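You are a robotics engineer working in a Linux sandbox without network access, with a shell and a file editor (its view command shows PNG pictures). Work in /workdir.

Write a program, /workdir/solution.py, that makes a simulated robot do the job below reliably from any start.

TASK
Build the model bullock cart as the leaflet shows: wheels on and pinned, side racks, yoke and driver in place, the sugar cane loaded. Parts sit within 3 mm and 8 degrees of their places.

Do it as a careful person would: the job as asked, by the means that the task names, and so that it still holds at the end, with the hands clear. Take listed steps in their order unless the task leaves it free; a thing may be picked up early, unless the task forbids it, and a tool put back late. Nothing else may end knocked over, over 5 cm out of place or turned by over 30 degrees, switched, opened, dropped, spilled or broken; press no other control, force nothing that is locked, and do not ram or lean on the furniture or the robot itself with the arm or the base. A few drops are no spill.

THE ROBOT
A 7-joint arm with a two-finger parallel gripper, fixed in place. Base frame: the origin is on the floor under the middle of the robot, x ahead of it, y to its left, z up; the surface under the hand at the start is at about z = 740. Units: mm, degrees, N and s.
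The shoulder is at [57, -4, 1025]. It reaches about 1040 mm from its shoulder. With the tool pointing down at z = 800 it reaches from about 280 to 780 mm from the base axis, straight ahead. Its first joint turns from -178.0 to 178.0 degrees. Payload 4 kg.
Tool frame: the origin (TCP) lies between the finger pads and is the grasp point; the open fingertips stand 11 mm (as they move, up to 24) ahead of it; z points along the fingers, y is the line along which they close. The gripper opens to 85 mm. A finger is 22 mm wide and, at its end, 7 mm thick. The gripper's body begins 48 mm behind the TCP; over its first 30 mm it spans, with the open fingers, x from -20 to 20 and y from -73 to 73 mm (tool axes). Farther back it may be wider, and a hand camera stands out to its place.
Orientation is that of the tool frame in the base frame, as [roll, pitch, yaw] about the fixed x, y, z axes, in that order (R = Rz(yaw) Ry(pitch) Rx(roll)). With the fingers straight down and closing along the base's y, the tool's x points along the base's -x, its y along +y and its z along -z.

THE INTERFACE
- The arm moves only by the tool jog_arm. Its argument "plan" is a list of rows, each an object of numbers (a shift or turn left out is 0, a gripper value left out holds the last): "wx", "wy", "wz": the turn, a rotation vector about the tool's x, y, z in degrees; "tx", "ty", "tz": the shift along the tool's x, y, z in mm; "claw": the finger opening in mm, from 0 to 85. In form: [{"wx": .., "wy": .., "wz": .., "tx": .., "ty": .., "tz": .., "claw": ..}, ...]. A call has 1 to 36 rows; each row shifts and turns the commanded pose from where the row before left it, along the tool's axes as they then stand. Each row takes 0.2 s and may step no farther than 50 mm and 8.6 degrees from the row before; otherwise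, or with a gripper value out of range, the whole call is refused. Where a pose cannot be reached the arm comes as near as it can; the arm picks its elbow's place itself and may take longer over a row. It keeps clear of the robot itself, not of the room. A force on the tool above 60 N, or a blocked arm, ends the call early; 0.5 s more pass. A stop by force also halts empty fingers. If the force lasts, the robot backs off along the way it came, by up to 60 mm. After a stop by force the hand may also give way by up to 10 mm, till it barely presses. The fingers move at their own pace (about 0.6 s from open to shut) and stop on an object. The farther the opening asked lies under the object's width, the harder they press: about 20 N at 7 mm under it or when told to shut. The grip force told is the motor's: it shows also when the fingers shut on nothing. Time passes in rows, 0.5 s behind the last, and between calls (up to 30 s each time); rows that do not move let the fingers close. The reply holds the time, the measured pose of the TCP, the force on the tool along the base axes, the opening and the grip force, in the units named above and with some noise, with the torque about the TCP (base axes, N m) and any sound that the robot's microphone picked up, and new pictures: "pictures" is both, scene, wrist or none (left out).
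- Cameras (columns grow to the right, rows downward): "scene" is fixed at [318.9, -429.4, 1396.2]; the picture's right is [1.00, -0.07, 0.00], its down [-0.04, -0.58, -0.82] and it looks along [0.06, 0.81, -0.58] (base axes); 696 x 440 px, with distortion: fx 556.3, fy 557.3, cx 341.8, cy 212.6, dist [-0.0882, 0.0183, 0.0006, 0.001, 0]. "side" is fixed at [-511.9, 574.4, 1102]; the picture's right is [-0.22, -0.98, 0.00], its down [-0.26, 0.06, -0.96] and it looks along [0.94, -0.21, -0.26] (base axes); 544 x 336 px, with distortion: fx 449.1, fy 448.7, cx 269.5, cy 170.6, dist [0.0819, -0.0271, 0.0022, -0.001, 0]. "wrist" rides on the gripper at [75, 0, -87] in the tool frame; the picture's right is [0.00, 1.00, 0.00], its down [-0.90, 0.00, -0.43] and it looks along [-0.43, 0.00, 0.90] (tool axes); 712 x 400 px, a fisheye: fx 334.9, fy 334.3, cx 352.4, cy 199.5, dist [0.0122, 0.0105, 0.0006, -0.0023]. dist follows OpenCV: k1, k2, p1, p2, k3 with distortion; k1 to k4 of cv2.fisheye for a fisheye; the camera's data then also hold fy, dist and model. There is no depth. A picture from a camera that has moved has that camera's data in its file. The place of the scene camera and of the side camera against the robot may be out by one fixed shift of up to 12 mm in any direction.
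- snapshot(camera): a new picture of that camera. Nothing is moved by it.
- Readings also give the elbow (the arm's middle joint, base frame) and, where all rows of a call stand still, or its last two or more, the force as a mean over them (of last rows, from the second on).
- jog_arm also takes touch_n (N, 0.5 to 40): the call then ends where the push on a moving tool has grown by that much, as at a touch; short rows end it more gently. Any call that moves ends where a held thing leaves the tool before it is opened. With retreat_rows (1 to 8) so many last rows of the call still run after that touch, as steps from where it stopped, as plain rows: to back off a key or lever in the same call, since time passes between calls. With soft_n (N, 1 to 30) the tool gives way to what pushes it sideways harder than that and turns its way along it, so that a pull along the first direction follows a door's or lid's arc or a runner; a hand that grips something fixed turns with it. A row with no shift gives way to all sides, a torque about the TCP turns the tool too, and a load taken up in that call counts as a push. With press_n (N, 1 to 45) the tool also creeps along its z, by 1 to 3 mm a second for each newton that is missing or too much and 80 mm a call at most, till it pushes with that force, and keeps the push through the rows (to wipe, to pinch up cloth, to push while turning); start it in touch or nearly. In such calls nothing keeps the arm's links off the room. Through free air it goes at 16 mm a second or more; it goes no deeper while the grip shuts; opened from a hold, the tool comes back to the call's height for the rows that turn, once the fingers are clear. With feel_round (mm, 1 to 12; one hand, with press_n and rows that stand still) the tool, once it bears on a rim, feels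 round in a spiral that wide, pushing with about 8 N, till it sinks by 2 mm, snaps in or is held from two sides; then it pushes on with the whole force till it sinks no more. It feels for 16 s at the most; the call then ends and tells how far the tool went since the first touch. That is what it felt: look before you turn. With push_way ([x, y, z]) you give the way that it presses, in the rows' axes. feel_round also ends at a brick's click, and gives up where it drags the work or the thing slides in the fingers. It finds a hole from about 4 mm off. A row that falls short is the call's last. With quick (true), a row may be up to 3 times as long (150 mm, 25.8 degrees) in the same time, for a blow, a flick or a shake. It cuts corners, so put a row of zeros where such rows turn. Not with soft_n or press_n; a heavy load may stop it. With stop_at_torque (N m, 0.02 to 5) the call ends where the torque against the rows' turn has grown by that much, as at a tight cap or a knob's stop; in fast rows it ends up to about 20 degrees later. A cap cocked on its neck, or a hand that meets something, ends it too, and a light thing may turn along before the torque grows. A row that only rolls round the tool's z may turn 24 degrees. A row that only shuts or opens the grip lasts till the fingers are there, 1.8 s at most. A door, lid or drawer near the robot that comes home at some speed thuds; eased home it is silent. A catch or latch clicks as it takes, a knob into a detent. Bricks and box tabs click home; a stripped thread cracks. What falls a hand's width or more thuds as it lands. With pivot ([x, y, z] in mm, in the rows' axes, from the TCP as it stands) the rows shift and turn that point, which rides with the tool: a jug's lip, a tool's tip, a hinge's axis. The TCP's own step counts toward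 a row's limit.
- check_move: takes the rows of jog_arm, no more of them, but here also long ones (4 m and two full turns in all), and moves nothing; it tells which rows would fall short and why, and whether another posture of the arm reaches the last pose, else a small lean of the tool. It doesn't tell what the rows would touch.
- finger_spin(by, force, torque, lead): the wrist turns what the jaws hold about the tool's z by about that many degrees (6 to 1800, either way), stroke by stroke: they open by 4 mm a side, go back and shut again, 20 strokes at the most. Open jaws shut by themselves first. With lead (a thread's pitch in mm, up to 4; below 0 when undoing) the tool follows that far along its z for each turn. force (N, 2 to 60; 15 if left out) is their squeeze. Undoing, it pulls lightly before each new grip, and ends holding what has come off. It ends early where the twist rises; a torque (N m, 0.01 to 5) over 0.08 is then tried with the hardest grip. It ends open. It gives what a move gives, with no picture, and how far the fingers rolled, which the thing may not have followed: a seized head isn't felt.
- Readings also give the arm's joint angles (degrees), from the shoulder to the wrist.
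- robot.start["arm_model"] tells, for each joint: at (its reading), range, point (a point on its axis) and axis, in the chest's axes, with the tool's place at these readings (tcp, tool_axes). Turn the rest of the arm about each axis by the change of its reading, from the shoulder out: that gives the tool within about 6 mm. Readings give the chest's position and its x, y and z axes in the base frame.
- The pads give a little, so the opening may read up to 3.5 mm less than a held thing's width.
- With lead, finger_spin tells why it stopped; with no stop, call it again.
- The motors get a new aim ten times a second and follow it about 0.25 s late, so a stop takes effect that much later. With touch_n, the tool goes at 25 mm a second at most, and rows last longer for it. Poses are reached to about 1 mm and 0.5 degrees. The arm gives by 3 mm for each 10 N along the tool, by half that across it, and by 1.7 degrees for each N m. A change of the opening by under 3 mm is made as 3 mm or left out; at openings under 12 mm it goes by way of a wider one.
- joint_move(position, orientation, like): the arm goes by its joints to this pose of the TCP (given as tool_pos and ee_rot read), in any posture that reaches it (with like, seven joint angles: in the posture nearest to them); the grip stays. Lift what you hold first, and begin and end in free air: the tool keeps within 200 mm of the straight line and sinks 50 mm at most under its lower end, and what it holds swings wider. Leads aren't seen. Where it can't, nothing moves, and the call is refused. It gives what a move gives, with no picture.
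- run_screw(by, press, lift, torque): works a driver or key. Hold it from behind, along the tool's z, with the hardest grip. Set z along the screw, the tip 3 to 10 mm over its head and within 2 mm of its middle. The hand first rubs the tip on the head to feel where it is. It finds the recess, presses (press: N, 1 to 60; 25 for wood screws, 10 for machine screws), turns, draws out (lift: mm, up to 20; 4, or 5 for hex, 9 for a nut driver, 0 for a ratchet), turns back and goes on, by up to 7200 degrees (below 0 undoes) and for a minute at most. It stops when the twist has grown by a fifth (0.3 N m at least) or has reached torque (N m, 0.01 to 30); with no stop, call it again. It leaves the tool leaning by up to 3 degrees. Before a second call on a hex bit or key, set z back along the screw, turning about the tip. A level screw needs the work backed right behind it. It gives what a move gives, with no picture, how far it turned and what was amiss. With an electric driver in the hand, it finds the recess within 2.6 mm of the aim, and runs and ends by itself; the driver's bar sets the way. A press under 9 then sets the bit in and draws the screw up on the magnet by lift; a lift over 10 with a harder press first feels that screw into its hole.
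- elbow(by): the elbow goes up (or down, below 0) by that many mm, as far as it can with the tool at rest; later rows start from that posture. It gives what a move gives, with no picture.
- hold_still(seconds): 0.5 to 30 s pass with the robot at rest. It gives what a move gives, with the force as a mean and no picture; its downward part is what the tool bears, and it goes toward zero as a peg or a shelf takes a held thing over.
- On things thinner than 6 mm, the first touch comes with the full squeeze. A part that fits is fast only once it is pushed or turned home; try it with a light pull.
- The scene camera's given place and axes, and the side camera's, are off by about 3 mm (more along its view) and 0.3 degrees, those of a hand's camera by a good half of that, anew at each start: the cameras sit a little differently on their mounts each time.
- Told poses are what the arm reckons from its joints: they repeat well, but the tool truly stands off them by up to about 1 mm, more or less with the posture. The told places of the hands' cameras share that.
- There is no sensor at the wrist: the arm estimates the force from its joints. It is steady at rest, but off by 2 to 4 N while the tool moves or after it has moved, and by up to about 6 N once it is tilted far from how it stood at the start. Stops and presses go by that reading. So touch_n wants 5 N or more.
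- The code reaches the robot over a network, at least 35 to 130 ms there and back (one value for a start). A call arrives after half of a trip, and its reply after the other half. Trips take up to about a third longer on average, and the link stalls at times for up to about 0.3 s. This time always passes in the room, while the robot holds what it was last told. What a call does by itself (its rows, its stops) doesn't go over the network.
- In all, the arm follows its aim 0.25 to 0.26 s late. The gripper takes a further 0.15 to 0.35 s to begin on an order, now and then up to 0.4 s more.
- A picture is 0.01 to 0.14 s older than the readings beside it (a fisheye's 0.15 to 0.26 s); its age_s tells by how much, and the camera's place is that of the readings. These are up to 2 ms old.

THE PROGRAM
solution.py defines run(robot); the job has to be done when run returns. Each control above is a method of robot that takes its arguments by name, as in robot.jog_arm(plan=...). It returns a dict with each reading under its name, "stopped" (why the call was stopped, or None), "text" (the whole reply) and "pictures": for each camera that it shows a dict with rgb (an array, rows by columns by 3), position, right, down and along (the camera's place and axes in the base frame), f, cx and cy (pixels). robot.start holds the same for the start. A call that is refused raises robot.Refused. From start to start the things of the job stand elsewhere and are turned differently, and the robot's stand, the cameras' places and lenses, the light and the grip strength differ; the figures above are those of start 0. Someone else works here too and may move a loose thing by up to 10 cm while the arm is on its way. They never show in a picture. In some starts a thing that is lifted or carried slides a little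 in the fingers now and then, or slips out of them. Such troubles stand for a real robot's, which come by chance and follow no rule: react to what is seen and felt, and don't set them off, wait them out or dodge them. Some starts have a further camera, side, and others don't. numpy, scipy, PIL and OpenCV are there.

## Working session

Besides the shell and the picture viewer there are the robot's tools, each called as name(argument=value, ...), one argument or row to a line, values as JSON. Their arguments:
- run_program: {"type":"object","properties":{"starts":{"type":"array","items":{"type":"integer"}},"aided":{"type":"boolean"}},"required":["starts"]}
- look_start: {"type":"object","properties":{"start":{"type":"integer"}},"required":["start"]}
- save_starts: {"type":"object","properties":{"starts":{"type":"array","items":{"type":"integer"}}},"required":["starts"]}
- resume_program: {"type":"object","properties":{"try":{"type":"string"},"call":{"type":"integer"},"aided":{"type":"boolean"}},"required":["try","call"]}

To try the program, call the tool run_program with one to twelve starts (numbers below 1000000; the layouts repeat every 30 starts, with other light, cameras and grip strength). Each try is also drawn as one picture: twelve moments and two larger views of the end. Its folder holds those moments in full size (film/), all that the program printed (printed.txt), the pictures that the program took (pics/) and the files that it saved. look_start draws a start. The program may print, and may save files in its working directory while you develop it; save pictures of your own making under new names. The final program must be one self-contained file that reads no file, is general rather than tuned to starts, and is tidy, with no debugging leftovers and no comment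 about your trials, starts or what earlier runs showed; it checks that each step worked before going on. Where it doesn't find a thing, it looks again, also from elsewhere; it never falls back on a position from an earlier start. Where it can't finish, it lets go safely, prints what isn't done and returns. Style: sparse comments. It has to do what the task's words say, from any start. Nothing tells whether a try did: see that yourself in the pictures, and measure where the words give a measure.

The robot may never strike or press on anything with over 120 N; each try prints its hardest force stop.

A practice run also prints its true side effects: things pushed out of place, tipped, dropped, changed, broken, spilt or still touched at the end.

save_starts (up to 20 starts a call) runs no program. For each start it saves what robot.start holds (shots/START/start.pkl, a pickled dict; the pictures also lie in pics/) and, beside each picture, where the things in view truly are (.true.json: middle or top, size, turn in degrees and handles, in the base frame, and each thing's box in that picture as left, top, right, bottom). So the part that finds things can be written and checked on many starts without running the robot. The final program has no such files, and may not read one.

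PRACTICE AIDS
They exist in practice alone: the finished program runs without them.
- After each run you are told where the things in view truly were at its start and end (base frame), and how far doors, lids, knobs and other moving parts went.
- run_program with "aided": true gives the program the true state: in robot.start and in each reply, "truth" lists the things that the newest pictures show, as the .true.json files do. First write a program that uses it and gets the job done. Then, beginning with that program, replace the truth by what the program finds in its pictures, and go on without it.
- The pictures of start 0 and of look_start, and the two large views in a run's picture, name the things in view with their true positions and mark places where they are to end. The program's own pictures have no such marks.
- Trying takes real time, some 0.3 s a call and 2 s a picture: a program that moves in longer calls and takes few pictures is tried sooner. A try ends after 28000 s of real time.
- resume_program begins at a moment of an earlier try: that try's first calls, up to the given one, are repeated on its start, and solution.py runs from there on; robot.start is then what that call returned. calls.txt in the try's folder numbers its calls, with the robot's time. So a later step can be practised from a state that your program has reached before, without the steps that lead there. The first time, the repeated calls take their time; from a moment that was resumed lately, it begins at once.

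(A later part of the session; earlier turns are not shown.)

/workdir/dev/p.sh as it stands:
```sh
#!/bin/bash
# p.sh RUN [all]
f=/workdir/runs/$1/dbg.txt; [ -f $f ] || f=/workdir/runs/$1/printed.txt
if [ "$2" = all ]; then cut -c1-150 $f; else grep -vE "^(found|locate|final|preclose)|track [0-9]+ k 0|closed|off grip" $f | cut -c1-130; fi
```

View /workdir/pics/m.png

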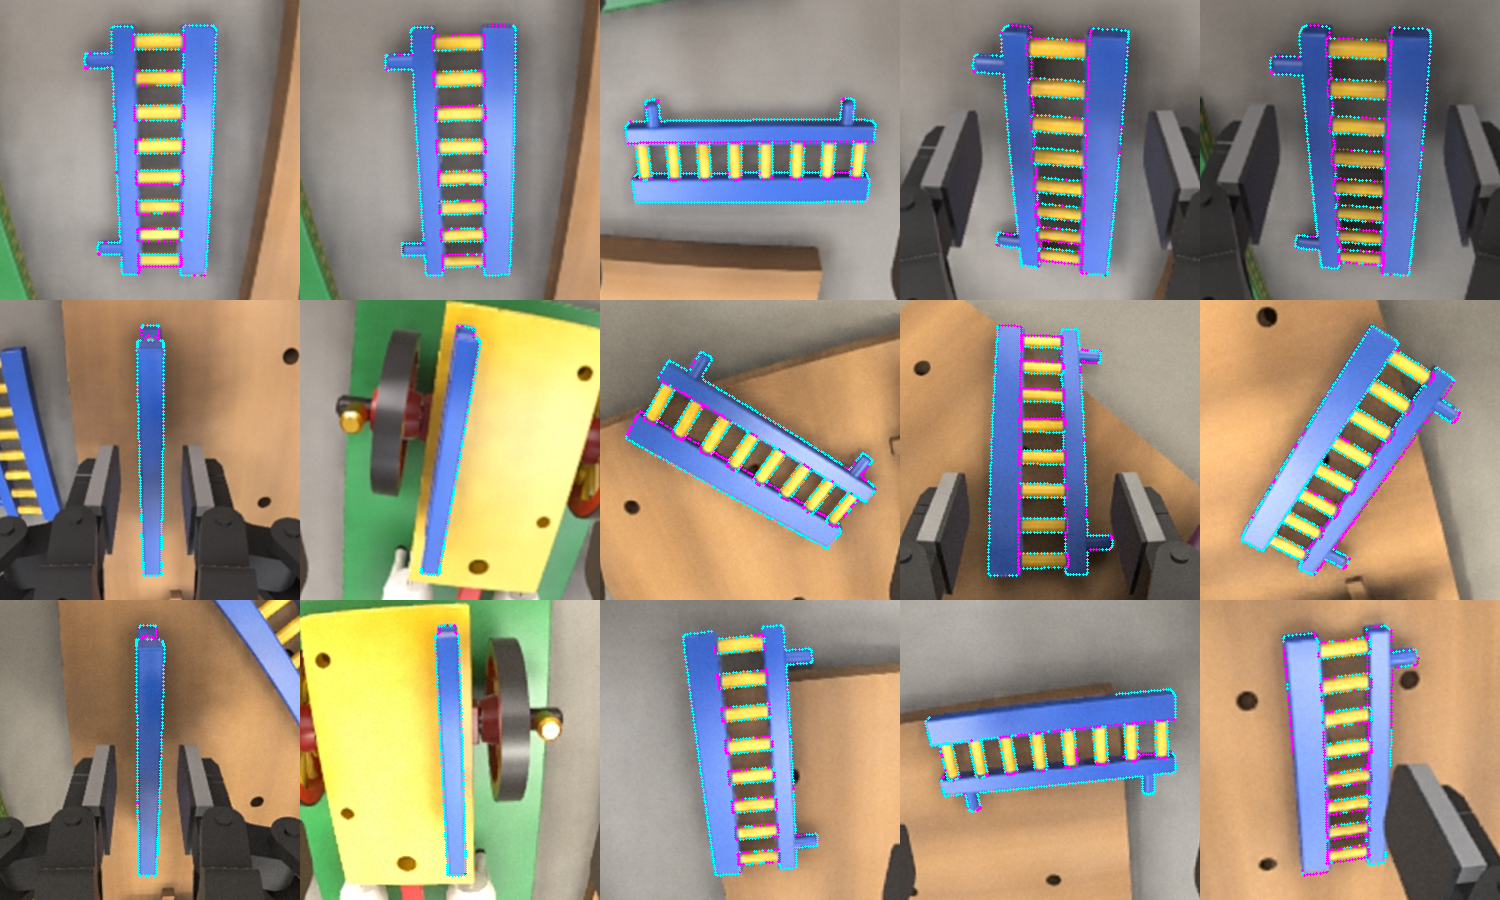

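```bash
cd /workdir; for s in 160; do echo == $s; dev/p.sh 017_start$s all | grep -vE "track [0-9]+ k 0|off grip|seeming" | head -190; done
```

```text
== 160
found cart 1,2,3,4,5 [387.9 489.1 740.7] 1.31 0.91 0.90 0.93 err [0.3 0.9 0.7] tilt 0/0
found board 1,2,3,4,5 [115.6 620.1 740.7] 2.32 0.94 0.93 1.00 err [-1.4  0.1 -9.3] tilt 0/0
found board 1,2,3,4,5 [523.5 223.9 740.4] 1.93 0.78 0.76 1.00 err [ 406.5 -396.1   -9.6] tilt 0/0
found leaflet 1,2,3,4,5 [475.9 526.7 740. ] 1.18 0.86 0.80 0.58 
found cane 1,2,3,4,5 [603.9 236.3 780. ] 0.26 0.81 0.81 0.77 err [-0.1  1.3  0. ] tilt 1/0
found rack 1,2,3,4,5 [536.  287.2 772.7] 0.39 0.90 0.90 0.97 err [-0.   1.2 -0.3] tilt 1/0
found rack 1,2,3,4,5 [486.  320.2 772.4] 0.57 0.87 0.78 0.91 err [-0.   1.2 -0.6] tilt 1/0
found wheel 1,2,3,4,5 [160.5 346.5 754.5] 0.70 0.91 0.68 0.93 err [-1.5  0.5 -0.5] tilt 11/102
found wheel 1,2,3,4,5 [119.1 684.5 789.4] 0.43 0.78 0.69 0.87 err [-0.9  0.5  1.4] tilt 90/1
found yoke 1,2,3,4,5 [452.9 180.3 774. ] 0.62 0.90 0.56 0.86 err [-0.1  1.3  0. ] tilt 4/0
found driver 1,2,3,4,5 [334.6 170.8 768.6] 0.27 0.83 0.58 0.91 err [-1.4  0.8 -1.4] tilt 1/0
found pin 1,2,3,4,5 [ 35.8 589.4 760.7] 0.45 0.98 0.72 0.86 err [-1.2  0.4  0.7] tilt 0/0
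found pin 1,2,3,4,5 [351.7 295.4 752.7] 0.58 0.87 0.74 0.80 err [-1.3  1.4 -1.3] tilt 0/0
locate wheel 6,7 [120.1 684.7 787.8] 0.28 0.77 0.72 0.96 err [ 0.1  0.7 -0.2] tilt 90/1
PICK wheel call 16 t 127 grip 0 open 28 slope 0 roll -36 cost 4
preclose wheel 6,7,8 [120.2 684.7 788.2] 0.39 0.77 0.73 0.96 err [0.2 0.7 0.2] tilt 90/1
  closed 11.9
locate cart 11 [389.6 489.3 740.8] 0.29 0.85 0.82 0.93 err [1.9 1.  0.7] tilt 0/0
locate cart 11,12 [389.6 489.2 741. ] 0.52 0.87 0.83 0.89 err [1.8 0.9 0.7] tilt 0/0
PUT wheel call 32 drop 0 open 24 slope 0 roll -14 cost 13
  touch-down -0.4 True
locate cart 13 [389.5 488.8 740.7] 0.22 0.87 0.84 0.88 err [1.7 0.7 0.6] tilt 0/0
  push 7.0 gained 7.2 [-0.  -0.3 -0.3]
locate cart 14 [389.6 488.8 740.6] 0.19 0.82 0.75 0.87 err [1.8 0.6 0.4] tilt 0/0
  push 37.7 gained 37.7 [ 0.1 -0.  -0.1]
locate wheel 15,16 [351.  526.9 796.2] 0.23 0.72 0.59 0.92 err [0.  0.9 1.2] tilt 90/3
locate cart 15,16 [389.5 488.8 740.4] 0.60 0.83 0.81 0.91 err [1.7 0.6 0.2] tilt 0/0
  seated? wheel [ 0.1 -0.1 -0.3] 0.2
locate wheel 17,18 [161.6 346.4 754.9] 0.51 0.96 0.78 0.87 err [-0.4  0.4 -0.1] tilt 12/102
locate wheel 19,20 [161.7 346.3 754.9] 0.50 0.96 0.80 0.85 err [-0.3  0.3 -0.1] tilt 12/102
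ASIDE wheel [-1.  0.  0.] [ 0.  0. 62.]
locate wheel 21,22 [162.1 346.2 754.1] 0.43 0.96 0.72 0.92 err [ 0.1  0.2 -0.9] tilt 12/102
PICK wheel call 62 t 257 grip 6 open 39 slope 52 roll -1 cost 25
preclose wheel 21,22,23 [160.2 346.8 755.2] 0.57 0.91 0.66 0.70 err [-3.8  0.8  0.2] tilt 12/102
  closed 23.2
Trying again: there is no free way for the hand
ASIDE wheel [-1.  0.  0.] [ 0.  0. 62.]
  track 29 k 2 0.61/0.49 [ -6.5   0.    3.7   0.  -20.7  -0. ] err [ 1.5  1.7 -1.2] tilt 46/68
locate board 29 [116.1 619.2 739.8] 0.52 0.88 0.88 0.96 err [ -0.9  -0.8 -10.2] tilt 0/0
  track 30 k 13 0.74/0.62 [-6.8 -0.   8.8  0.  -1.9 -0. ] err [ 0.9 -1.4 -1.7] tilt 90/60
locate board 29,30 [117.  620.2 740.6] 1.12 0.76 0.75 0.95 err [-0.   0.2 -9.4] tilt 0/0
PUT wheel call 85 drop 0 open 35 slope 46 roll 82 cost 22
locate wheel 31,32 [140.3 626.2 773.2] 0.54 0.95 0.92 0.86 err [0.3 1.2 1.2] tilt 0/90
Trying again: no grip suits the wheel
locate wheel 36,37 [139.3 625.4 773. ] 0.52 0.80 0.74 0.87 err [-0.7  0.4  1. ] tilt 1/90
locate wheel 38,39 [139.2 625.4 773. ] 0.53 0.95 0.88 0.83 err [-0.8  0.4  1. ] tilt 0/90
ASIDE wheel [-1.  0.  0.] [ 0.  0. 62.]
locate wheel 40,41 [139.3 625.2 772. ] 0.43 0.73 0.61 0.88 err [-0.7  0.2 -0. ] tilt 0/90
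PICK wheel call 111 t 420 grip 6 open 39 slope 45 roll 56 cost 19
preclose wheel 40,41,42 [138.2 624.9 772.7] 0.58 0.77 0.63 0.69 err [-2.8  0.9  0.7] tilt 1/90
  closed 23.5
locate board 45 [116.9 620.5 740. ] 0.64 0.98 0.98 1.00 err [ -0.1   0.5 -10. ] tilt 0/0
locate board 45,46 [116.9 620.6 740.5] 1.16 0.88 0.86 1.00 err [-0.1  0.6 -9.5] tilt 0/0
PUT wheel call 127 drop 0 open 36 slope 46 roll 83 cost 21
locate wheel 47,48 [117.7 620.1 800.9] 0.29 0.79 0.74 0.95 err [ 0.7  0.1 -1.1] tilt 90/101
PICK wheel call 136 t 507 grip 0 open 28 slope 0 roll -35 cost 4
preclose wheel 47,48,49 [117.6 620.1 801.1] 0.40 0.79 0.74 0.95 err [ 0.6  0.1 -0.9] tilt 90/101
  closed 11.9
  track 52 k 3 2.02/1.88 [-0.  -0.   2.9  0.   0.  -0.2] err [0.7 0.4 1.6] tilt 90/102
  SLID
locate cart 52 [390.5 488.5 740.2] 0.28 0.88 0.80 0.87 err [1.7 0.3 0.1] tilt 0/0
locate cart 52,53 [390.6 488.5 740.6] 0.51 0.90 0.82 0.84 err [1.8 0.2 0.4] tilt 0/0
PUT wheel call 151 drop 0 open 24 slope 0 roll 2 cost 9
  touch-down 0.0 False
locate cart 54 [389.5 489.8 740. ] 0.23 0.91 0.81 0.86 err [ 1.   0.3 -0.2] tilt 0/0
  push 7.0 gained 6.6 [-0.9  1.4 -0.7]
locate cart 55 [372.6 501.5 740.2] 0.22 0.88 0.84 0.80 err [ 1.8 -0.3  0.2] tilt 0/0
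  push 38.3 gained 16.4 [-14.9  14.1   0.3]
locate cart 56 [354.3 513.9 740.3] 0.21 0.88 0.85 0.80 err [1.1 0.  0.3] tilt 0/0
  push 21.9 gained 0.5 [-17.   13.9   0.1]
locate cart 57 [337.9 526.2 740.3] 0.21 0.88 0.84 0.79 err [ 1.6 -0.4  0.3] tilt 0/0
  push 21.4 gained 0.3 [-15.9  12.7  -0. ]
locate wheel 58,59 [396.1 479.2 795.8] 0.24 0.74 0.57 0.89 err [0.1 0.2 0.8] tilt 90/99
locate cart 58,59 [337.8 526.1 739.9] 0.54 0.88 0.82 0.88 err [ 1.3 -0.4 -0.2] tilt 0/0
  seated? wheel [20.5  0.2 -0.1] 0.5
Trying again: the wheel doesn't sit right
locate wheel 63,64 [396.1 479.3 795.1] 0.28 0.74 0.56 0.95 err [0.1 0.3 0.1] tilt 90/99
PICK wheel call 182 t 679 grip 0 open 28 slope 0 roll -3 cost 5
preclose wheel 63,64,65 [396.  479.  794.8] 0.39 0.77 0.62 0.95 err [-0.  -0.  -0.2] tilt 90/99
  closed 11.9
locate cart 68 [337.7 526.  739.8] 0.28 0.87 0.80 0.91 err [ 1.4 -0.5 -0.1] tilt 0/0
locate cart 68,69 [337.7 525.9 739.9] 0.51 0.89 0.81 0.86 err [ 1.3 -0.7 -0.1] tilt 0/0
PUT wheel call 195 drop 0 open 24 slope 0 roll 1 cost 12
  touch-down -0.5 True
locate cart 70 [338.1 526.1 740. ] 0.23 0.90 0.80 0.83 err [ 1.6 -0.4 -0.1] tilt 0/0
  push 7.0 gained 7.2 [0.3 0.2 0.1]
locate cart 71 [337.7 526.1 739.8] 0.18 0.84 0.80 0.70 err [ 1.2 -0.4 -0.2] tilt 0/0
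  push 37.7 gained 37.6 [-0.3 -0.  -0.3]
locate wheel 72,73 [379.4 493.3 796.1] 0.25 0.74 0.54 0.88 err [0.4 1.3 1.1] tilt 90/99
locate cart 72,73 [338.3 526.4 740.3] 0.56 0.83 0.80 0.93 err [ 1.7 -0.2  0. ] tilt 0/0
  seated? wheel [-1.5  0.2 -0.2] 0.2
locate pin 74,75 [353.7 294.  754.9] 0.36 0.93 0.93 0.97 err [ 0.7 -0.   0.9] tilt 0/0
PICK pin call 217 t 798 grip 1 open 28 slope 0 roll -96 cost 5
preclose pin 74,75,76 [353.6 294.  754.5] 0.54 0.93 0.93 0.99 err [0.6 0.  0.5] tilt 0/0
  closed 11.6
locate cart 79 [337.2 526.3 739.9] 0.23 0.94 0.93 0.94 err [ 0.8 -0.3 -0.2] tilt 0/0
locate cart 79,80 [337.3 526.1 740.2] 0.42 0.92 0.92 0.94 err [ 0.9 -0.5  0.1] tilt 0/0
PUT pin call 238 drop 0 open 24 slope 1 roll 78 cost 24
  peck [0. 0.] left 0.7 [-0.   0.8] False
locate pin 81,82 [395.7 479.8 802.1] 0.35 0.65 0.40 0.93 err [-0.3 -0.2  0.1] tilt 1/7
locate cart 81,82 [337.  525.5 740.6] 0.38 0.75 0.69 0.91 err [ 0.8 -1.1  0.7] tilt 0/0
  seated? pin [-0.1  1.  -0.3] 1.2
locate pin 83,84 [ 37.7 590.  760.2] 0.32 0.94 0.89 0.98 err [0.7 1.  0.2] tilt 0/0
PICK pin call 254 t 908 grip 1 open 28 slope 0 roll -36 cost 15
preclose pin 83,84,85 [ 37.6 589.9 759.6] 0.49 0.94 0.88 0.99 err [ 0.6  0.9 -0.4] tilt 0/0
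  closed 11.9
locate cart 88 [338.4 525.5 740.2] 0.22 0.92 0.92 0.97 err [ 2.  -1.   0.2] tilt 0/0
locate cart 88,89 [338.4 525.3 740.2] 0.40 0.90 0.90 0.99 err [ 1.9 -1.1  0.3] tilt 0/0
PUT pin call 270 drop 4 open 24 slope 0 roll -95 cost 41
  peck [0. 0.] left 0.2 [0.1 0.2] False
locate pin 90,91 [281.6 573.6 801.7] 0.34 0.77 0.73 0.91 err [ 0.6  1.6 -0.3] tilt 2/7
locate cart 90,91 [338.4 526.1 740.2] 0.50 0.81 0.76 0.96 err [ 1.9 -0.4  0.1] tilt 0/0
  seated? pin [ 0.4  1.5 -0.4] 1.7
locate rack 92,93 [537.  286.5 772.1] 0.35 0.89 0.89 0.96 err [ 1.   0.5 -0.9] tilt 1/0
PICK rack call 286 t 981 grip 3 open 24 slope 1 roll 25 cost 4
preclose rack 92,93,94 [536.9 286.5 772.4] 0.47 0.90 0.90 0.98 err [ 0.9  0.5 -0.6] tilt 0/0
  closed 8.1
UPSET rack 9 [422.8 410.3 766.1]
Trying again: upset
found rack 97,98,99 [423.5 410.8 745.2] 0.85 0.99 0.99 0.94 err [-1.5  0.8  1.2] tilt 93/90
locate rack 100,101 [487.1 319.7 772.1] 0.35 0.90 0.90 0.97 err [ 1.1  0.7 -0.9] tilt 1/0
PICK rack call 313 t 1044 grip 3 open 24 slope 1 roll 18 cost 4
preclose rack 100,101,102 [486.9 319.5 772.1] 0.47 0.91 0.91 0.97 err [ 0.9  0.5 -0.9] tilt 1/0
  closed 8.1
locate cart 105 [337.4 526.2 740. ] 0.25 0.86 0.80 0.97 err [ 1.  -0.3  0. ] tilt 0/0
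locate cart 105,106 [338.  526.4 740.5] 0.46 0.80 0.71 0.86 err [ 1.5 -0.2  0.3] tilt 0/0
PUT rack call 332 drop 0 open 14 slope 0 roll -12 cost 16
  peck [0. 0.] left -1.2 [-0.   0.3] False
locate rack 107,108 [316.  544.5 831.3] 0.37 0.88 0.87 0.97 err [1.  0.5 0.3] tilt 1/0
locate cart 107,108 [338.  526.7 740.4] 0.57 0.85 0.79 0.96 err [1.5 0.1 0.2] tilt 0/0
  seated? rack [-0.4  0.2 -0.1] 1.2
locate rack 109,110 [424.9 410.9 744.1] 0.57 0.99 0.99 0.79 err [-0.1  0.9  0.1] tilt 85/90
locate rack 111,112 [424.8 410.9 744. ] 0.56 0.99 0.99 0.78 err [-0.2  0.9 -0. ] tilt 86/90
ASIDE rack [-1.  0.  0.] [ 0.  0. 24.]
locate rack 113,114 [424.9 411.6 745.6] 0.52 0.97 0.97 0.64 err [-0.1  1.6  1.6] tilt 81/90
PICK rack call 357 t 1229 grip 15 open 52 slope 9 roll 13 cost 22
preclose rack 113,114,115 [424.7 409.8 743.8] 0.71 0.99 0.99 0.65 err [-0.3 -0.2 -0.2] tilt 92/90
  closed 0.0
Trying again: the fingers didn't close on the rack
locate rack 116,117,118 [437.6 408.8 744.3] 0.86 0.98 0.98 0.87 err [-1.4  0.8  0.3] tilt 93/90
locate rack 119,120 [438.7 408.5 743.9] 0.59 0.97 0.97 0.92 err [-0.3  0.5 -0.1] tilt 92/90
ASIDE rack [0. 1. 0.] [ 0.   0.  71.7]
locate rack 121,122 [439.  408.8 746.3] 0.56 0.98 0.98 0.82 err [-0.   0.8  2.3] tilt 95/90
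PICK rack call 385 t 1332 grip 19 open 52 slope 28 roll 106 cost 21
preclose rack 121,122,123 [438.7 408.6 747.4] 0.83 0.96 0.96 0.83 err [-0.3  0.6  3.4] tilt 77/90
  closed 35.9
locate board 126 [116.7 620.6 740. ] 0.66 0.99 0.97 1.00 err [ -0.3   0.6 -10. ] tilt 0/0
locate board 126,127 [117.  620.5 739.8] 0.97 0.91 0.86 0.96 err [  0.    0.5 -10.2] tilt 0/0
PUT rack call 401 drop 0 open 48 slope 62 roll 48 cost 38
locate rack 128,129 [120.2 620.2 812. ] 0.28 0.71 0.71 0.75 err [ 0.2  0.2 -0. ] tilt 90/90
locate rack 130,131 [122.  620.2 811.3] 0.22 0.85 0.85 0.74 err [ 2.   0.2 -0.7] tilt 90/90
ASIDE rack [0. 1. 0.] [ 0.   0.  71.7]
locate rack 132,133 [118.9 620.1 810.9] 0.57 0.87 0.77 0.95 err [-1.1  0.1 -1.1] tilt 90/90
PICK rack call 418 t 1476 grip 27 open 52 slope 45 roll 58 cost 18
preclose rack 132,133,134 [118.8 619.9 811. ] 0.85 0.88 0.62 0.91 err [-1.2 -0.1 -1. ] tilt 90/90
  closed 35.9
locate board 137 [116.8 620.7 739.8] 0.68 0.98 0.97 1.00 err [ -0.2   0.7 -10.2] tilt 0/0
locate board 137,138 [116.9 620.6 740.2] 1.10 0.92 0.88 0.96 err [-0.1  0.6 -9.8] tilt 0/0
PUT rack call 431 drop 0 open 48 slope 45 roll 52 cost 20
locate rack 139,140 [118.8 620.5 811.8] 0.28 0.71 0.70 0.79 err [ 0.8 -0.5 -0.2] tilt 90/90
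locate rack 141,142 [120.3 620.6 812.1] 0.22 0.83 0.83 0.76 err [ 2.3 -0.4  0.1] tilt 90/90
ASIDE rack [0. 1. 0.] [ 0.   0.  71.7]
locate rack 143,144 [118.9 620.8 810.5] 0.57 0.88 0.79 0.98 err [ 0.9 -0.2 -1.5] tilt 90/90
PICK rack call 447 t 1624 grip 27 open 52 slope 45 roll 58 cost 18
preclose rack 143,144,145 [118.2 620.4 810.7] 0.85 0.89 0.63 0.94 err [ 0.2 -0.6 -1.3] tilt 90/90
  closed 36.5
locate board 148 [116.6 620.5 739.9] 0.68 0.98 0.97 1.00 err [ -0.4   0.5 -10.1] tilt 0/0
locate board 148,149 [116.8 620.3 739.7] 1.11 0.92 0.88 0.97 err [ -0.2   0.3 -10.3] tilt 0/0
PUT rack call 465 drop 0 open 48 slope 45 roll 51 cost 20
locate rack 150,151 [117.  620.6 812. ] 0.28 0.71 0.71 0.77 err [ 0.  -0.4 -0. ] tilt 90/90
locate rack 152,153 [119.  620.5 811.2] 0.22 0.84 0.83 0.76 err [ 2.  -0.5 -0.8] tilt 90/90
ASIDE rack [0. 1. 0.] [ 0.   0.  71.7]
locate rack 154,155 [116.3 620.7 811.1] 0.57 0.87 0.78 0.93 err [-0.7 -0.3 -0.9] tilt 90/90
PICK rack call 481 t 1767 grip 27 open 52 slope 45 roll 57 cost 18
preclose rack 154,155,156 [116.5 620.7 811.1] 0.85 0.89 0.63 0.93 err [-0.5 -0.3 -0.9] tilt 90/90
  closed 35.9
locate board 159 [116.8 620.4 739.9] 0.68 0.99 0.97 1.00 err [ -0.2   0.4 -10.1] tilt 0/0
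locate board 159,160 [117.  620.3 739.7] 1.11 0.92 0.89 0.97 err [ -0.    0.3 -10.3] tilt 0/0
PUT rack call 495 drop 0 open 48 slope 45 roll 52 cost 20
locate rack 161,162 [117.1 620.2 812.4] 0.28 0.70 0.70 0.77 err [0.1 0.2 0.4] tilt 90/90
locate rack 163,164 [119.2 620.3 811.3] 0.22 0.83 0.83 0.72 err [ 2.2  0.3 -0.7] tilt 90/90
ASIDE rack [0. 1. 0.] [ 0.   0.  71.7]
locate rack 165,166 [116.6 620.4 811.1] 0.57 0.88 0.77 0.94 err [-0.4  0.4 -0.9] tilt 90/90
PICK rack call 511 t 1908 grip 27 open 52 slope 45 roll 57 cost 18
preclose rack 165,166,167 [116.2 620.2 811.4] 0.85 0.89 0.62 0.91 err [-0.8  0.2 -0.6] tilt 90/90
  closed 35.9
Trying again: the rack slipped out of the fingers
found rack 170,171,172 [ 83.8 558.5 765.8] 0.88 0.87 0.87 0.71 err [-9.2  4.5  1.8] tilt 111/90
locate rack 173,174 [ 93.1 553.9 763. ] 0.56 0.84 0.84 0.86 err [ 0.1 -0.1 -1. ] tilt 85/90
locate rack 175,176 [ 93.4 554.4 762.2] 0.60 0.98 0.98 0.97 err [ 0.4  0.4 -1.8] tilt 85/90
```

```bash
cd /workdir; for s in 172; do echo == $s; dev/p.sh 017_start$s all | awk '/UPSET/{f=1} f'| grep -vE "track [0-9]+ k 0|off grip|seeming" | head -130; done;  dev/p.sh 017_start155 | awk '/UPSET/{f=1} f'
```

```text
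== 172
UPSET rack 2 [542.8 298.6 767.1]
Trying again: upset
found rack 51,52,53 [537.8 300.7 745.6] 0.85 0.98 0.98 0.94 err [-0.2 -0.3  1.6] tilt 86/90
locate rack 54,55 [597.8 261.  773.1] 0.35 0.87 0.87 0.99 err [-0.2  0.   0.1] tilt 1/0
PICK rack call 182 t 575 grip 2 open 24 slope 1 roll 28 cost 4
preclose rack 54,55,56 [597.8 260.8 772.5] 0.46 0.87 0.87 0.97 err [-0.2 -0.2 -0.5] tilt 1/0
  closed 8.0
locate cart 59 [470.5 426.1 740.2] 0.20 0.84 0.80 0.92 err [0.4 0.3 0.2] tilt 0/0
locate cart 59,60 [470.7 425.9 740.3] 0.43 0.76 0.70 0.88 err [0.7 0.2 0.3] tilt 0/0
PUT rack call 195 drop 0 open 20 slope 0 roll 4 cost 15
  peck [0. 0.] left -0.7 [ 0.1 -1.1] False
locate rack 61,62 [449.8 445.1 829.4] 0.34 0.73 0.53 0.95 err [-1.2  0.1 -1.6] tilt 1/0
locate cart 61,62 [470.7 426.1 740. ] 0.58 0.84 0.83 0.91 err [0.6 0.3 0. ] tilt 0/0
  seated? rack [-0.3 -1.  -1.6] 1.1
locate rack 63,64 [537.9 301.2 744. ] 0.58 0.97 0.97 0.85 err [-0.1  0.2 -0. ] tilt 92/90
locate rack 65,66 [537.9 301.5 743.9] 0.58 0.97 0.96 0.83 err [-0.1  0.5 -0.1] tilt 92/90
ASIDE rack [0. 1. 0.] [ 0.   0.  71.7]
locate rack 67,68 [538.  301.2 746.4] 0.55 0.98 0.98 0.90 err [-0.   0.2  2.4] tilt 95/90
PICK rack call 220 t 733 grip 20 open 45 slope 28 roll 127 cost 31
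preclose rack 67,68,69 [537.9 300.5 747.8] 0.84 0.94 0.94 0.76 err [-0.1 -0.5  3.8] tilt 76/90
  closed 36.0
  track 71 k 3 2.08/1.98 [-2.6 -0.   5.2  0.1  0.3  0. ] err [-0.9 -0.3  3.5] tilt 95/90
  SLID
locate board 72 [222.6 582.9 739.4] 0.62 0.97 0.96 1.00 err [ -0.4  -0.1 -10.6] tilt 0/0
locate board 72,73 [222.9 582.9 739.4] 0.92 0.89 0.87 0.94 err [ -0.1  -0.1 -10.6] tilt 0/0
PUT rack call 236 drop 0 open 48 slope 62 roll 46 cost 39
locate rack 74,75 [220.7 582.9 811.1] 0.29 0.63 0.63 0.87 err [-0.3 -0.1 -0.9] tilt 90/90
locate rack 76,77 [220.5 582.9 810.9] 0.19 0.57 0.57 0.99 err [-0.5 -0.1 -1.1] tilt 90/90
ASIDE rack [0. 1. 0.] [-60.  -70.   71.7]
locate rack 78,79 [220.8 583.1 810.3] 0.55 0.89 0.57 0.93 err [-0.2  0.1 -1.7] tilt 90/90
PICK rack call 253 t 840 grip 28 open 52 slope 46 roll 53 cost 18
preclose rack 78,79,80 [221.6 582.9 811.6] 0.84 0.91 0.52 0.94 err [ 0.6 -0.1 -0.4] tilt 90/90
  closed 36.4
Trying again: the way for the rack isn't free
ASIDE rack [0. 1. 0.] [ 60.  -70.   71.7]
  track 83 k 4 1.84/1.79 [-0.   0.2  6.8 -0.1 -0.1 -0.1] err [-0.6  0.1 -0.4] tilt 90/87
  SLID
locate board 83 [632.2 163.1 739.2] 0.49 0.95 0.93 1.00 err [ -0.8   0.1 -14.8] tilt 0/0
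  track 84 k 3 1.94/1.90 [-1.7  0.  -1.5  0.  -0.1  0.1] err [ 4.1 -3.2 -5.1] tilt 90/90
  SLID
locate board 83,84 [632.2 163.1 739.4] 0.75 0.90 0.88 0.95 err [ -0.8   0.1 -14.6] tilt 0/0
PUT rack call 268 drop 0 open 48 slope 46 roll 46 cost 21
locate rack 85,86 [637.2  74.5 811.8] 0.27 0.92 0.76 0.97 err [ 0.2 -0.5 -0.2] tilt 90/90
Trying again: no grip suits the rack
locate rack 90,91 [636.5  74.7 811. ] 0.30 0.84 0.84 0.92 err [-0.5 -0.3 -1. ] tilt 90/90
locate rack 92,93 [636.3  74.9 811.5] 0.19 0.75 0.74 0.97 err [-0.7 -0.1 -0.5] tilt 90/90
ASIDE rack [0. 1. 0.] [ 0.   0.  71.7]
locate rack 94,95 [640.1  75.3 809.7] 0.26 0.89 0.79 0.93 err [ 3.1  0.3 -2.3] tilt 90/90
PICK rack call 297 t 980 grip 13 open 24 slope 45 roll -37 cost 18
preclose rack 94,95,96 [638.7  74.7 810.2] 0.45 0.84 0.70 0.91 err [ 1.7 -0.3 -1.8] tilt 90/90
  closed 8.0
Trying again: the rack slipped out of the fingers
found rack 99,100,101 [704.8  87.1 767.1] 0.84 0.92 0.92 0.96 err [-1.2  1.1  3.1] tilt 88/90
locate rack 102,103 [705.9  86.7 764.1] 0.59 0.92 0.92 0.99 err [-0.1  0.7  0.1] tilt 92/90
locate rack 104,105 [706.3  86.5 762.9] 0.59 0.93 0.93 0.95 err [ 0.3  0.5 -1.1] tilt 92/90
ASIDE rack [0. 1. 0.] [ 0.   0.  71.7]
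locate rack 106,107 [706.  87. 765.] 0.55 0.97 0.97 0.88 err [-0.  1.  1.] tilt 94/90
PICK rack call 329 t 1100 grip 23 open 52 slope 28 roll 71 cost 19
preclose rack 106,107,108 [705.9  87.  764.6] 0.82 0.98 0.98 0.92 err [-0.1  1.   0.6] tilt 92/90
  closed 36.0
locate board 111 [222.3 583.5 739.6] 0.58 0.96 0.96 0.99 err [ -0.7   0.5 -10.4] tilt 0/0
locate board 111,112 [222.5 583.6 739.5] 0.96 0.84 0.83 0.89 err [ -0.5   0.6 -10.5] tilt 0/0
PUT rack call 349 drop 0 open 48 slope 63 roll 41 cost 33
locate rack 113,114 [224.8 582.8 810.9] 0.28 0.70 0.69 0.80 err [-0.2 -1.2 -1.1] tilt 90/90
locate rack 115,116 [224.8 582.9 811. ] 0.23 0.82 0.81 0.79 err [-0.2 -1.1 -1. ] tilt 90/90
ASIDE rack [0. 1. 0.] [ 0.   0.  71.7]
locate rack 117,118 [224.9 583.7 810.3] 0.57 0.86 0.40 0.96 err [-0.1 -0.3 -1.7] tilt 90/90
PICK rack call 366 t 1189 grip 27 open 52 slope 45 roll 55 cost 18
preclose rack 117,118,119 [224.3 583.5 810.9] 0.85 0.88 0.38 0.91 err [-0.7 -0.5 -1.1] tilt 90/90
  closed 36.4
locate board 122 [632.3 162.7 739.3] 0.54 0.96 0.93 0.99 err [ -0.7  -0.3 -14.7] tilt 0/0
  track 123 k 3 1.92/1.88 [ 2.6  0.   2.8 -0.1 -0.2  0.1] err [-3.1 -4.   2.6] tilt 90/90
  SLID
locate board 122,123 [632.3 162.8 739.4] 0.86 0.90 0.87 0.93 err [ -0.7  -0.2 -14.6] tilt 0/0
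PUT rack call 386 drop 0 open 48 slope 45 roll -59 cost 20
locate rack 124,125 [637.5 167.  811.2] 0.38 0.91 0.91 0.89 err [ 1.5 -1.  -0.8] tilt 90/90
PICK rack call 395 t 1269 grip 9 open 24 slope 65 roll 22 cost 34
preclose rack 124,125,126 [637.2 167.  811.2] 0.50 0.90 0.90 0.86 err [ 1.2 -1.  -0.8] tilt 90/90
  closed 8.0
  track 129 k 3 1.82/1.62 [-4.6  0.1  9.8 -0.1  0.1  0.1] err [-2.2 -2.2  1.8] tilt 0/1
  SLID
locate cart 129 [470.6 426.4 739.5] 0.09 0.97 0.89 0.91 err [ 0.6  0.5 -0.5] tilt 0/0
locate cart 129,130 [470.7 426.2 739.8] 0.19 0.91 0.84 0.92 err [ 0.6  0.4 -0.2] tilt 0/0
PUT rack call 410 drop 0 open 20 slope 25 roll 3 cost 14
  peck [0. 0.] left 2.2 [-0.1  0.2] False
locate rack 131,132 [491.8 409.7 840.2] 0.34 0.86 0.84 0.95 err [-0.2  0.7 -0.8] tilt 1/0
locate cart 131,132 [470.5 426.3 739.9] 0.51 0.88 0.86 0.91 err [ 0.5  0.6 -0. ] tilt 0/0
  seated? rack [-1.5  3.   9.4] 1.3
Trying again: the rack doesn't sit right
locate rack 136,137 [492.3 409.4 841. ] 0.34 0.75 0.54 0.95 err [ 0.3  0.4 -0. ] tilt 1/0
PICK rack call 432 t 1356 grip 3 open 24 slope 1 roll 2 cost 5
preclose rack 136,137,138 [492.4 409.1 840.3] 0.46 0.80 0.61 0.96 err [ 0.4  0.1 -0.7] tilt 1/0
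  closed 8.0
locate cart 141 [470.6 426.5 739.2] 0.20 0.89 0.87 0.92 err [ 0.3  0.8 -0.9] tilt 0/0
locate cart 141,142 [470.3 426.  738.6] 0.35 0.86 0.83 0.87 err [ 0.2  0.3 -1.5] tilt 0/0
PUT rack call 449 drop 0 open 20 slope 0 roll 2 cost 16
  peck [0. 0.] left 0.8 [-0.1 -0. ] False
locate rack 143,144 [490.5 406.  830.2] 0.34 0.59 0.50 0.96 err [-0.5 -0.  -0.8] tilt 1/0
locate cart 143,144 [470.7 426.1 739.7] 0.53 0.85 0.83 0.92 err [ 0.6  0.3 -0.3] tilt 0/0
  seated? rack [ 0.1 -0.5 -0.5] 0.8
locate yoke 145,146 [561.8 121.5 774.6] 0.48 0.93 0.85 0.98 err [0.8 0.5 0.6] tilt 1/0
PICK yoke call 466 t 1426 grip 0 open 34 slope 1 roll -48 cost 5
preclose yoke 145,146,147 [561.5 121.5 774.4] 0.69 0.93 0.86 0.90 err [0.5 0.5 0.4] tilt 1/0
  closed 18.0
UPSET yoke 0 [471.8 186.8 801. ]
Trying again: upset
found yoke 150,151,152 [496.4 199.6 747.7] 0.78 0.88 0.87 0.96 err [-1.6  0.6  1.7] tilt 3/0
locate yoke 153,154 [497.3 199.2 746.8] 0.53 0.91 0.90 0.98 err [-0.7  0.2  0.8] tilt 1/0
locate yoke 155,156 [497.  199.5 747.2] 0.53 0.91 0.88 0.99 err [-1.   0.5  1.2] tilt 1/0
Trying again: the yoke can't be set aside
locate yoke 160,161 [496.9 199.2 747. ] 0.53 0.90 0.89 0.98 err [-1.1  0.2  1. ] tilt 1/0
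Trying again: the yoke can't be set aside
locate yoke 165,166 [497.3 199.1 746.2] 0.53 0.91 0.90 0.96 err [-0.7  0.1  0.2] tilt 1/0
Trying again: the yoke can't be set aside
locate yoke 170,171 [497.5 199.  745.7] 0.53 0.91 0.90 0.93 err [-0.5 -0.  -0.3] tilt 0/0
Trying again: the yoke can't be set aside
locate yoke 175,176 [497.5 199.1 746. ] 0.53 0.90 0.88 0.94 err [-0.5  0.1 -0. ] tilt 1/0
Trying again: the yoke can't be set aside
Not done (the yoke can't be set aside); still to fit: yoke, driver, cane
UPSET rack 1 [658.8 224.8 786.2]
Trying again: upset
PICK rack call 174 t 583 grip 0 open 24 slope 1 roll 30 cost 15
  seeming 57 0.85 [ 0.5 -0.1 -0.9  0.2  0.4  0.1]
PUT rack call 191 drop 0 open 14 slope 0 roll 17 cost 20
  peck [0. 0.] left -1.1 [-0.1 -0. ] False
  seated? rack [-0.5  0.6 -0.5] 0.8
ASIDE rack [0. 1. 0.] [ 0.   0.  71.7]
PICK rack call 216 t 737 grip 19 open 52 slope 28 roll -106 cost 21
  seeming 70 0.96 [ 0.6 -0.1  0.6 -4.4 -0.9 -2.2]
  track 71 k 3 2.26/2.18 [-0.7 -0.1  1.5  0.   0.  -0.1] err [-0.1 -0.1 -1.5] tilt 94/90
  SLID
PUT rack call 230 drop 0 open 48 slope 62 roll -38 cost 33
ASIDE rack [0. 1. 0.] [ 0.  70.  71.7]
PICK rack call 247 t 839 grip 31 open 52 slope 45 roll -52 cost 18
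  seeming 81 0.91 [-0.8  0.1  0.8 -1.4  0.7 -1.1]
PUT rack call 264 drop 0 open 48 slope 45 roll -50 cost 20
PICK rack call 274 t 916 grip 9 open 24 slope 65 roll 34 cost 38
  seeming 88 0.89 [ 0.   0.   0.5  0.1  1.  -0.1]
PUT rack call 290 drop 0 open 14 slope 25 roll 13 cost 22
  peck [0. 0.] left -0.2 [0.3 0. ] False
  seated? rack [-0.8 -0.7 -1. ] 1.7
PICK yoke call 307 t 996 grip 0 open 34 slope 1 roll -54 cost 6
  seeming 97 0.91 [ 0.1 -0.1 -0.2  0.5  0.1 -0.3]
UPSET yoke 1 [694.7 134.4 797. ]
Trying again: upset
ASIDE yoke [0.  0.6 0.8] [ 0.   0.  30.8]
PICK yoke call 345 t 1112 grip 14 open 18 slope 20 roll 33 cost 57
  seeming 109 0.81 [ 0.1 -0.1 -0.3  0.2  0.1  0.1]
PUT yoke call 361 drop 5 open 26 slope 30 roll -18 cost 47
PICK yoke call 373 t 1183 grip 0 open 34 slope 1 roll 32 cost 10
  seeming 118 0.94 [ 0.2  0.  -0.2  0.2  0.5  0.2]
PUT yoke call 389 drop 0 open 30 slope 0 roll 98 cost 30
  peck [0. 0.] left 0.8 [-0.2 -0.1] False
  seated? yoke [ 0.2 -0.7  0.2] 1.6
PICK driver call 406 t 1262 grip 0 open 39 slope 0 roll 45 cost 12
  seeming 127 0.75 [-0.7 -0.1  0.7 -0.5  0.4  0.1]
PUT driver call 423 drop 0 open 35 slope 0 roll 96 cost 9
  peck [0. 0.] left 0.3 [0.1 0.3] False
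  seated? driver [0.1 0.6 0. ] 0.1
  gaze -82.1222937369713 0.09
  gaze -83.1222937369713 0.16
  seated? driver [0.1 0.5 0.1] 0.2
  gaze 0.8177474966648788 0.16
  gaze 0.8177474966648788 0.16
ASIDE cane [0. 0. 1.] [ 0.  0. 35.]
PICK cane call 483 t 1433 grip 4 open 49 slope 1 roll 39 cost 15
  seeming 150 0.68 [ 0.2  0.5 -0.3  0.1  0.   0.5]
PUT cane call 496 drop 0 open 46 slope 0 roll -13 cost 13
PICK cane call 505 t 1502 grip 3 open 49 slope 8 roll -17 cost 7
  seeming 157 0.58 [-0.8 -0.5 -0.1 -0.6  0.   0.3]
PUT cane call 525 drop 0 open 46 slope 9 roll 15 cost 43
  peck [0. 0.] left 1.0 [ 0.1 -0.3] True
  seated? cane [-0.2 -0.2  0.4] 1.4
  seated? cane [-0.3  0.7 -0. ] 1.0
  seated? rack [-0.5  0.9 -0.2] 1.0
  seated? wheel [ 0.4  0.1 -0.8] 0.2
  seated? wheel [ 0.   0.4 -0.4] 0.2
  seated? driver [-0.5  0.6 -0.2] 0.1
  seated? pin [-0.9 -1.7  0.7] 0.4
  seated? pin [ 0.8 -0.1 -0.5] 0.7
  seated? rack [ 0.3 -0.3 -0.4] 1.5
  seated? yoke [ 0.3 -0.6  0.7] 0.9
The cart is built.
```

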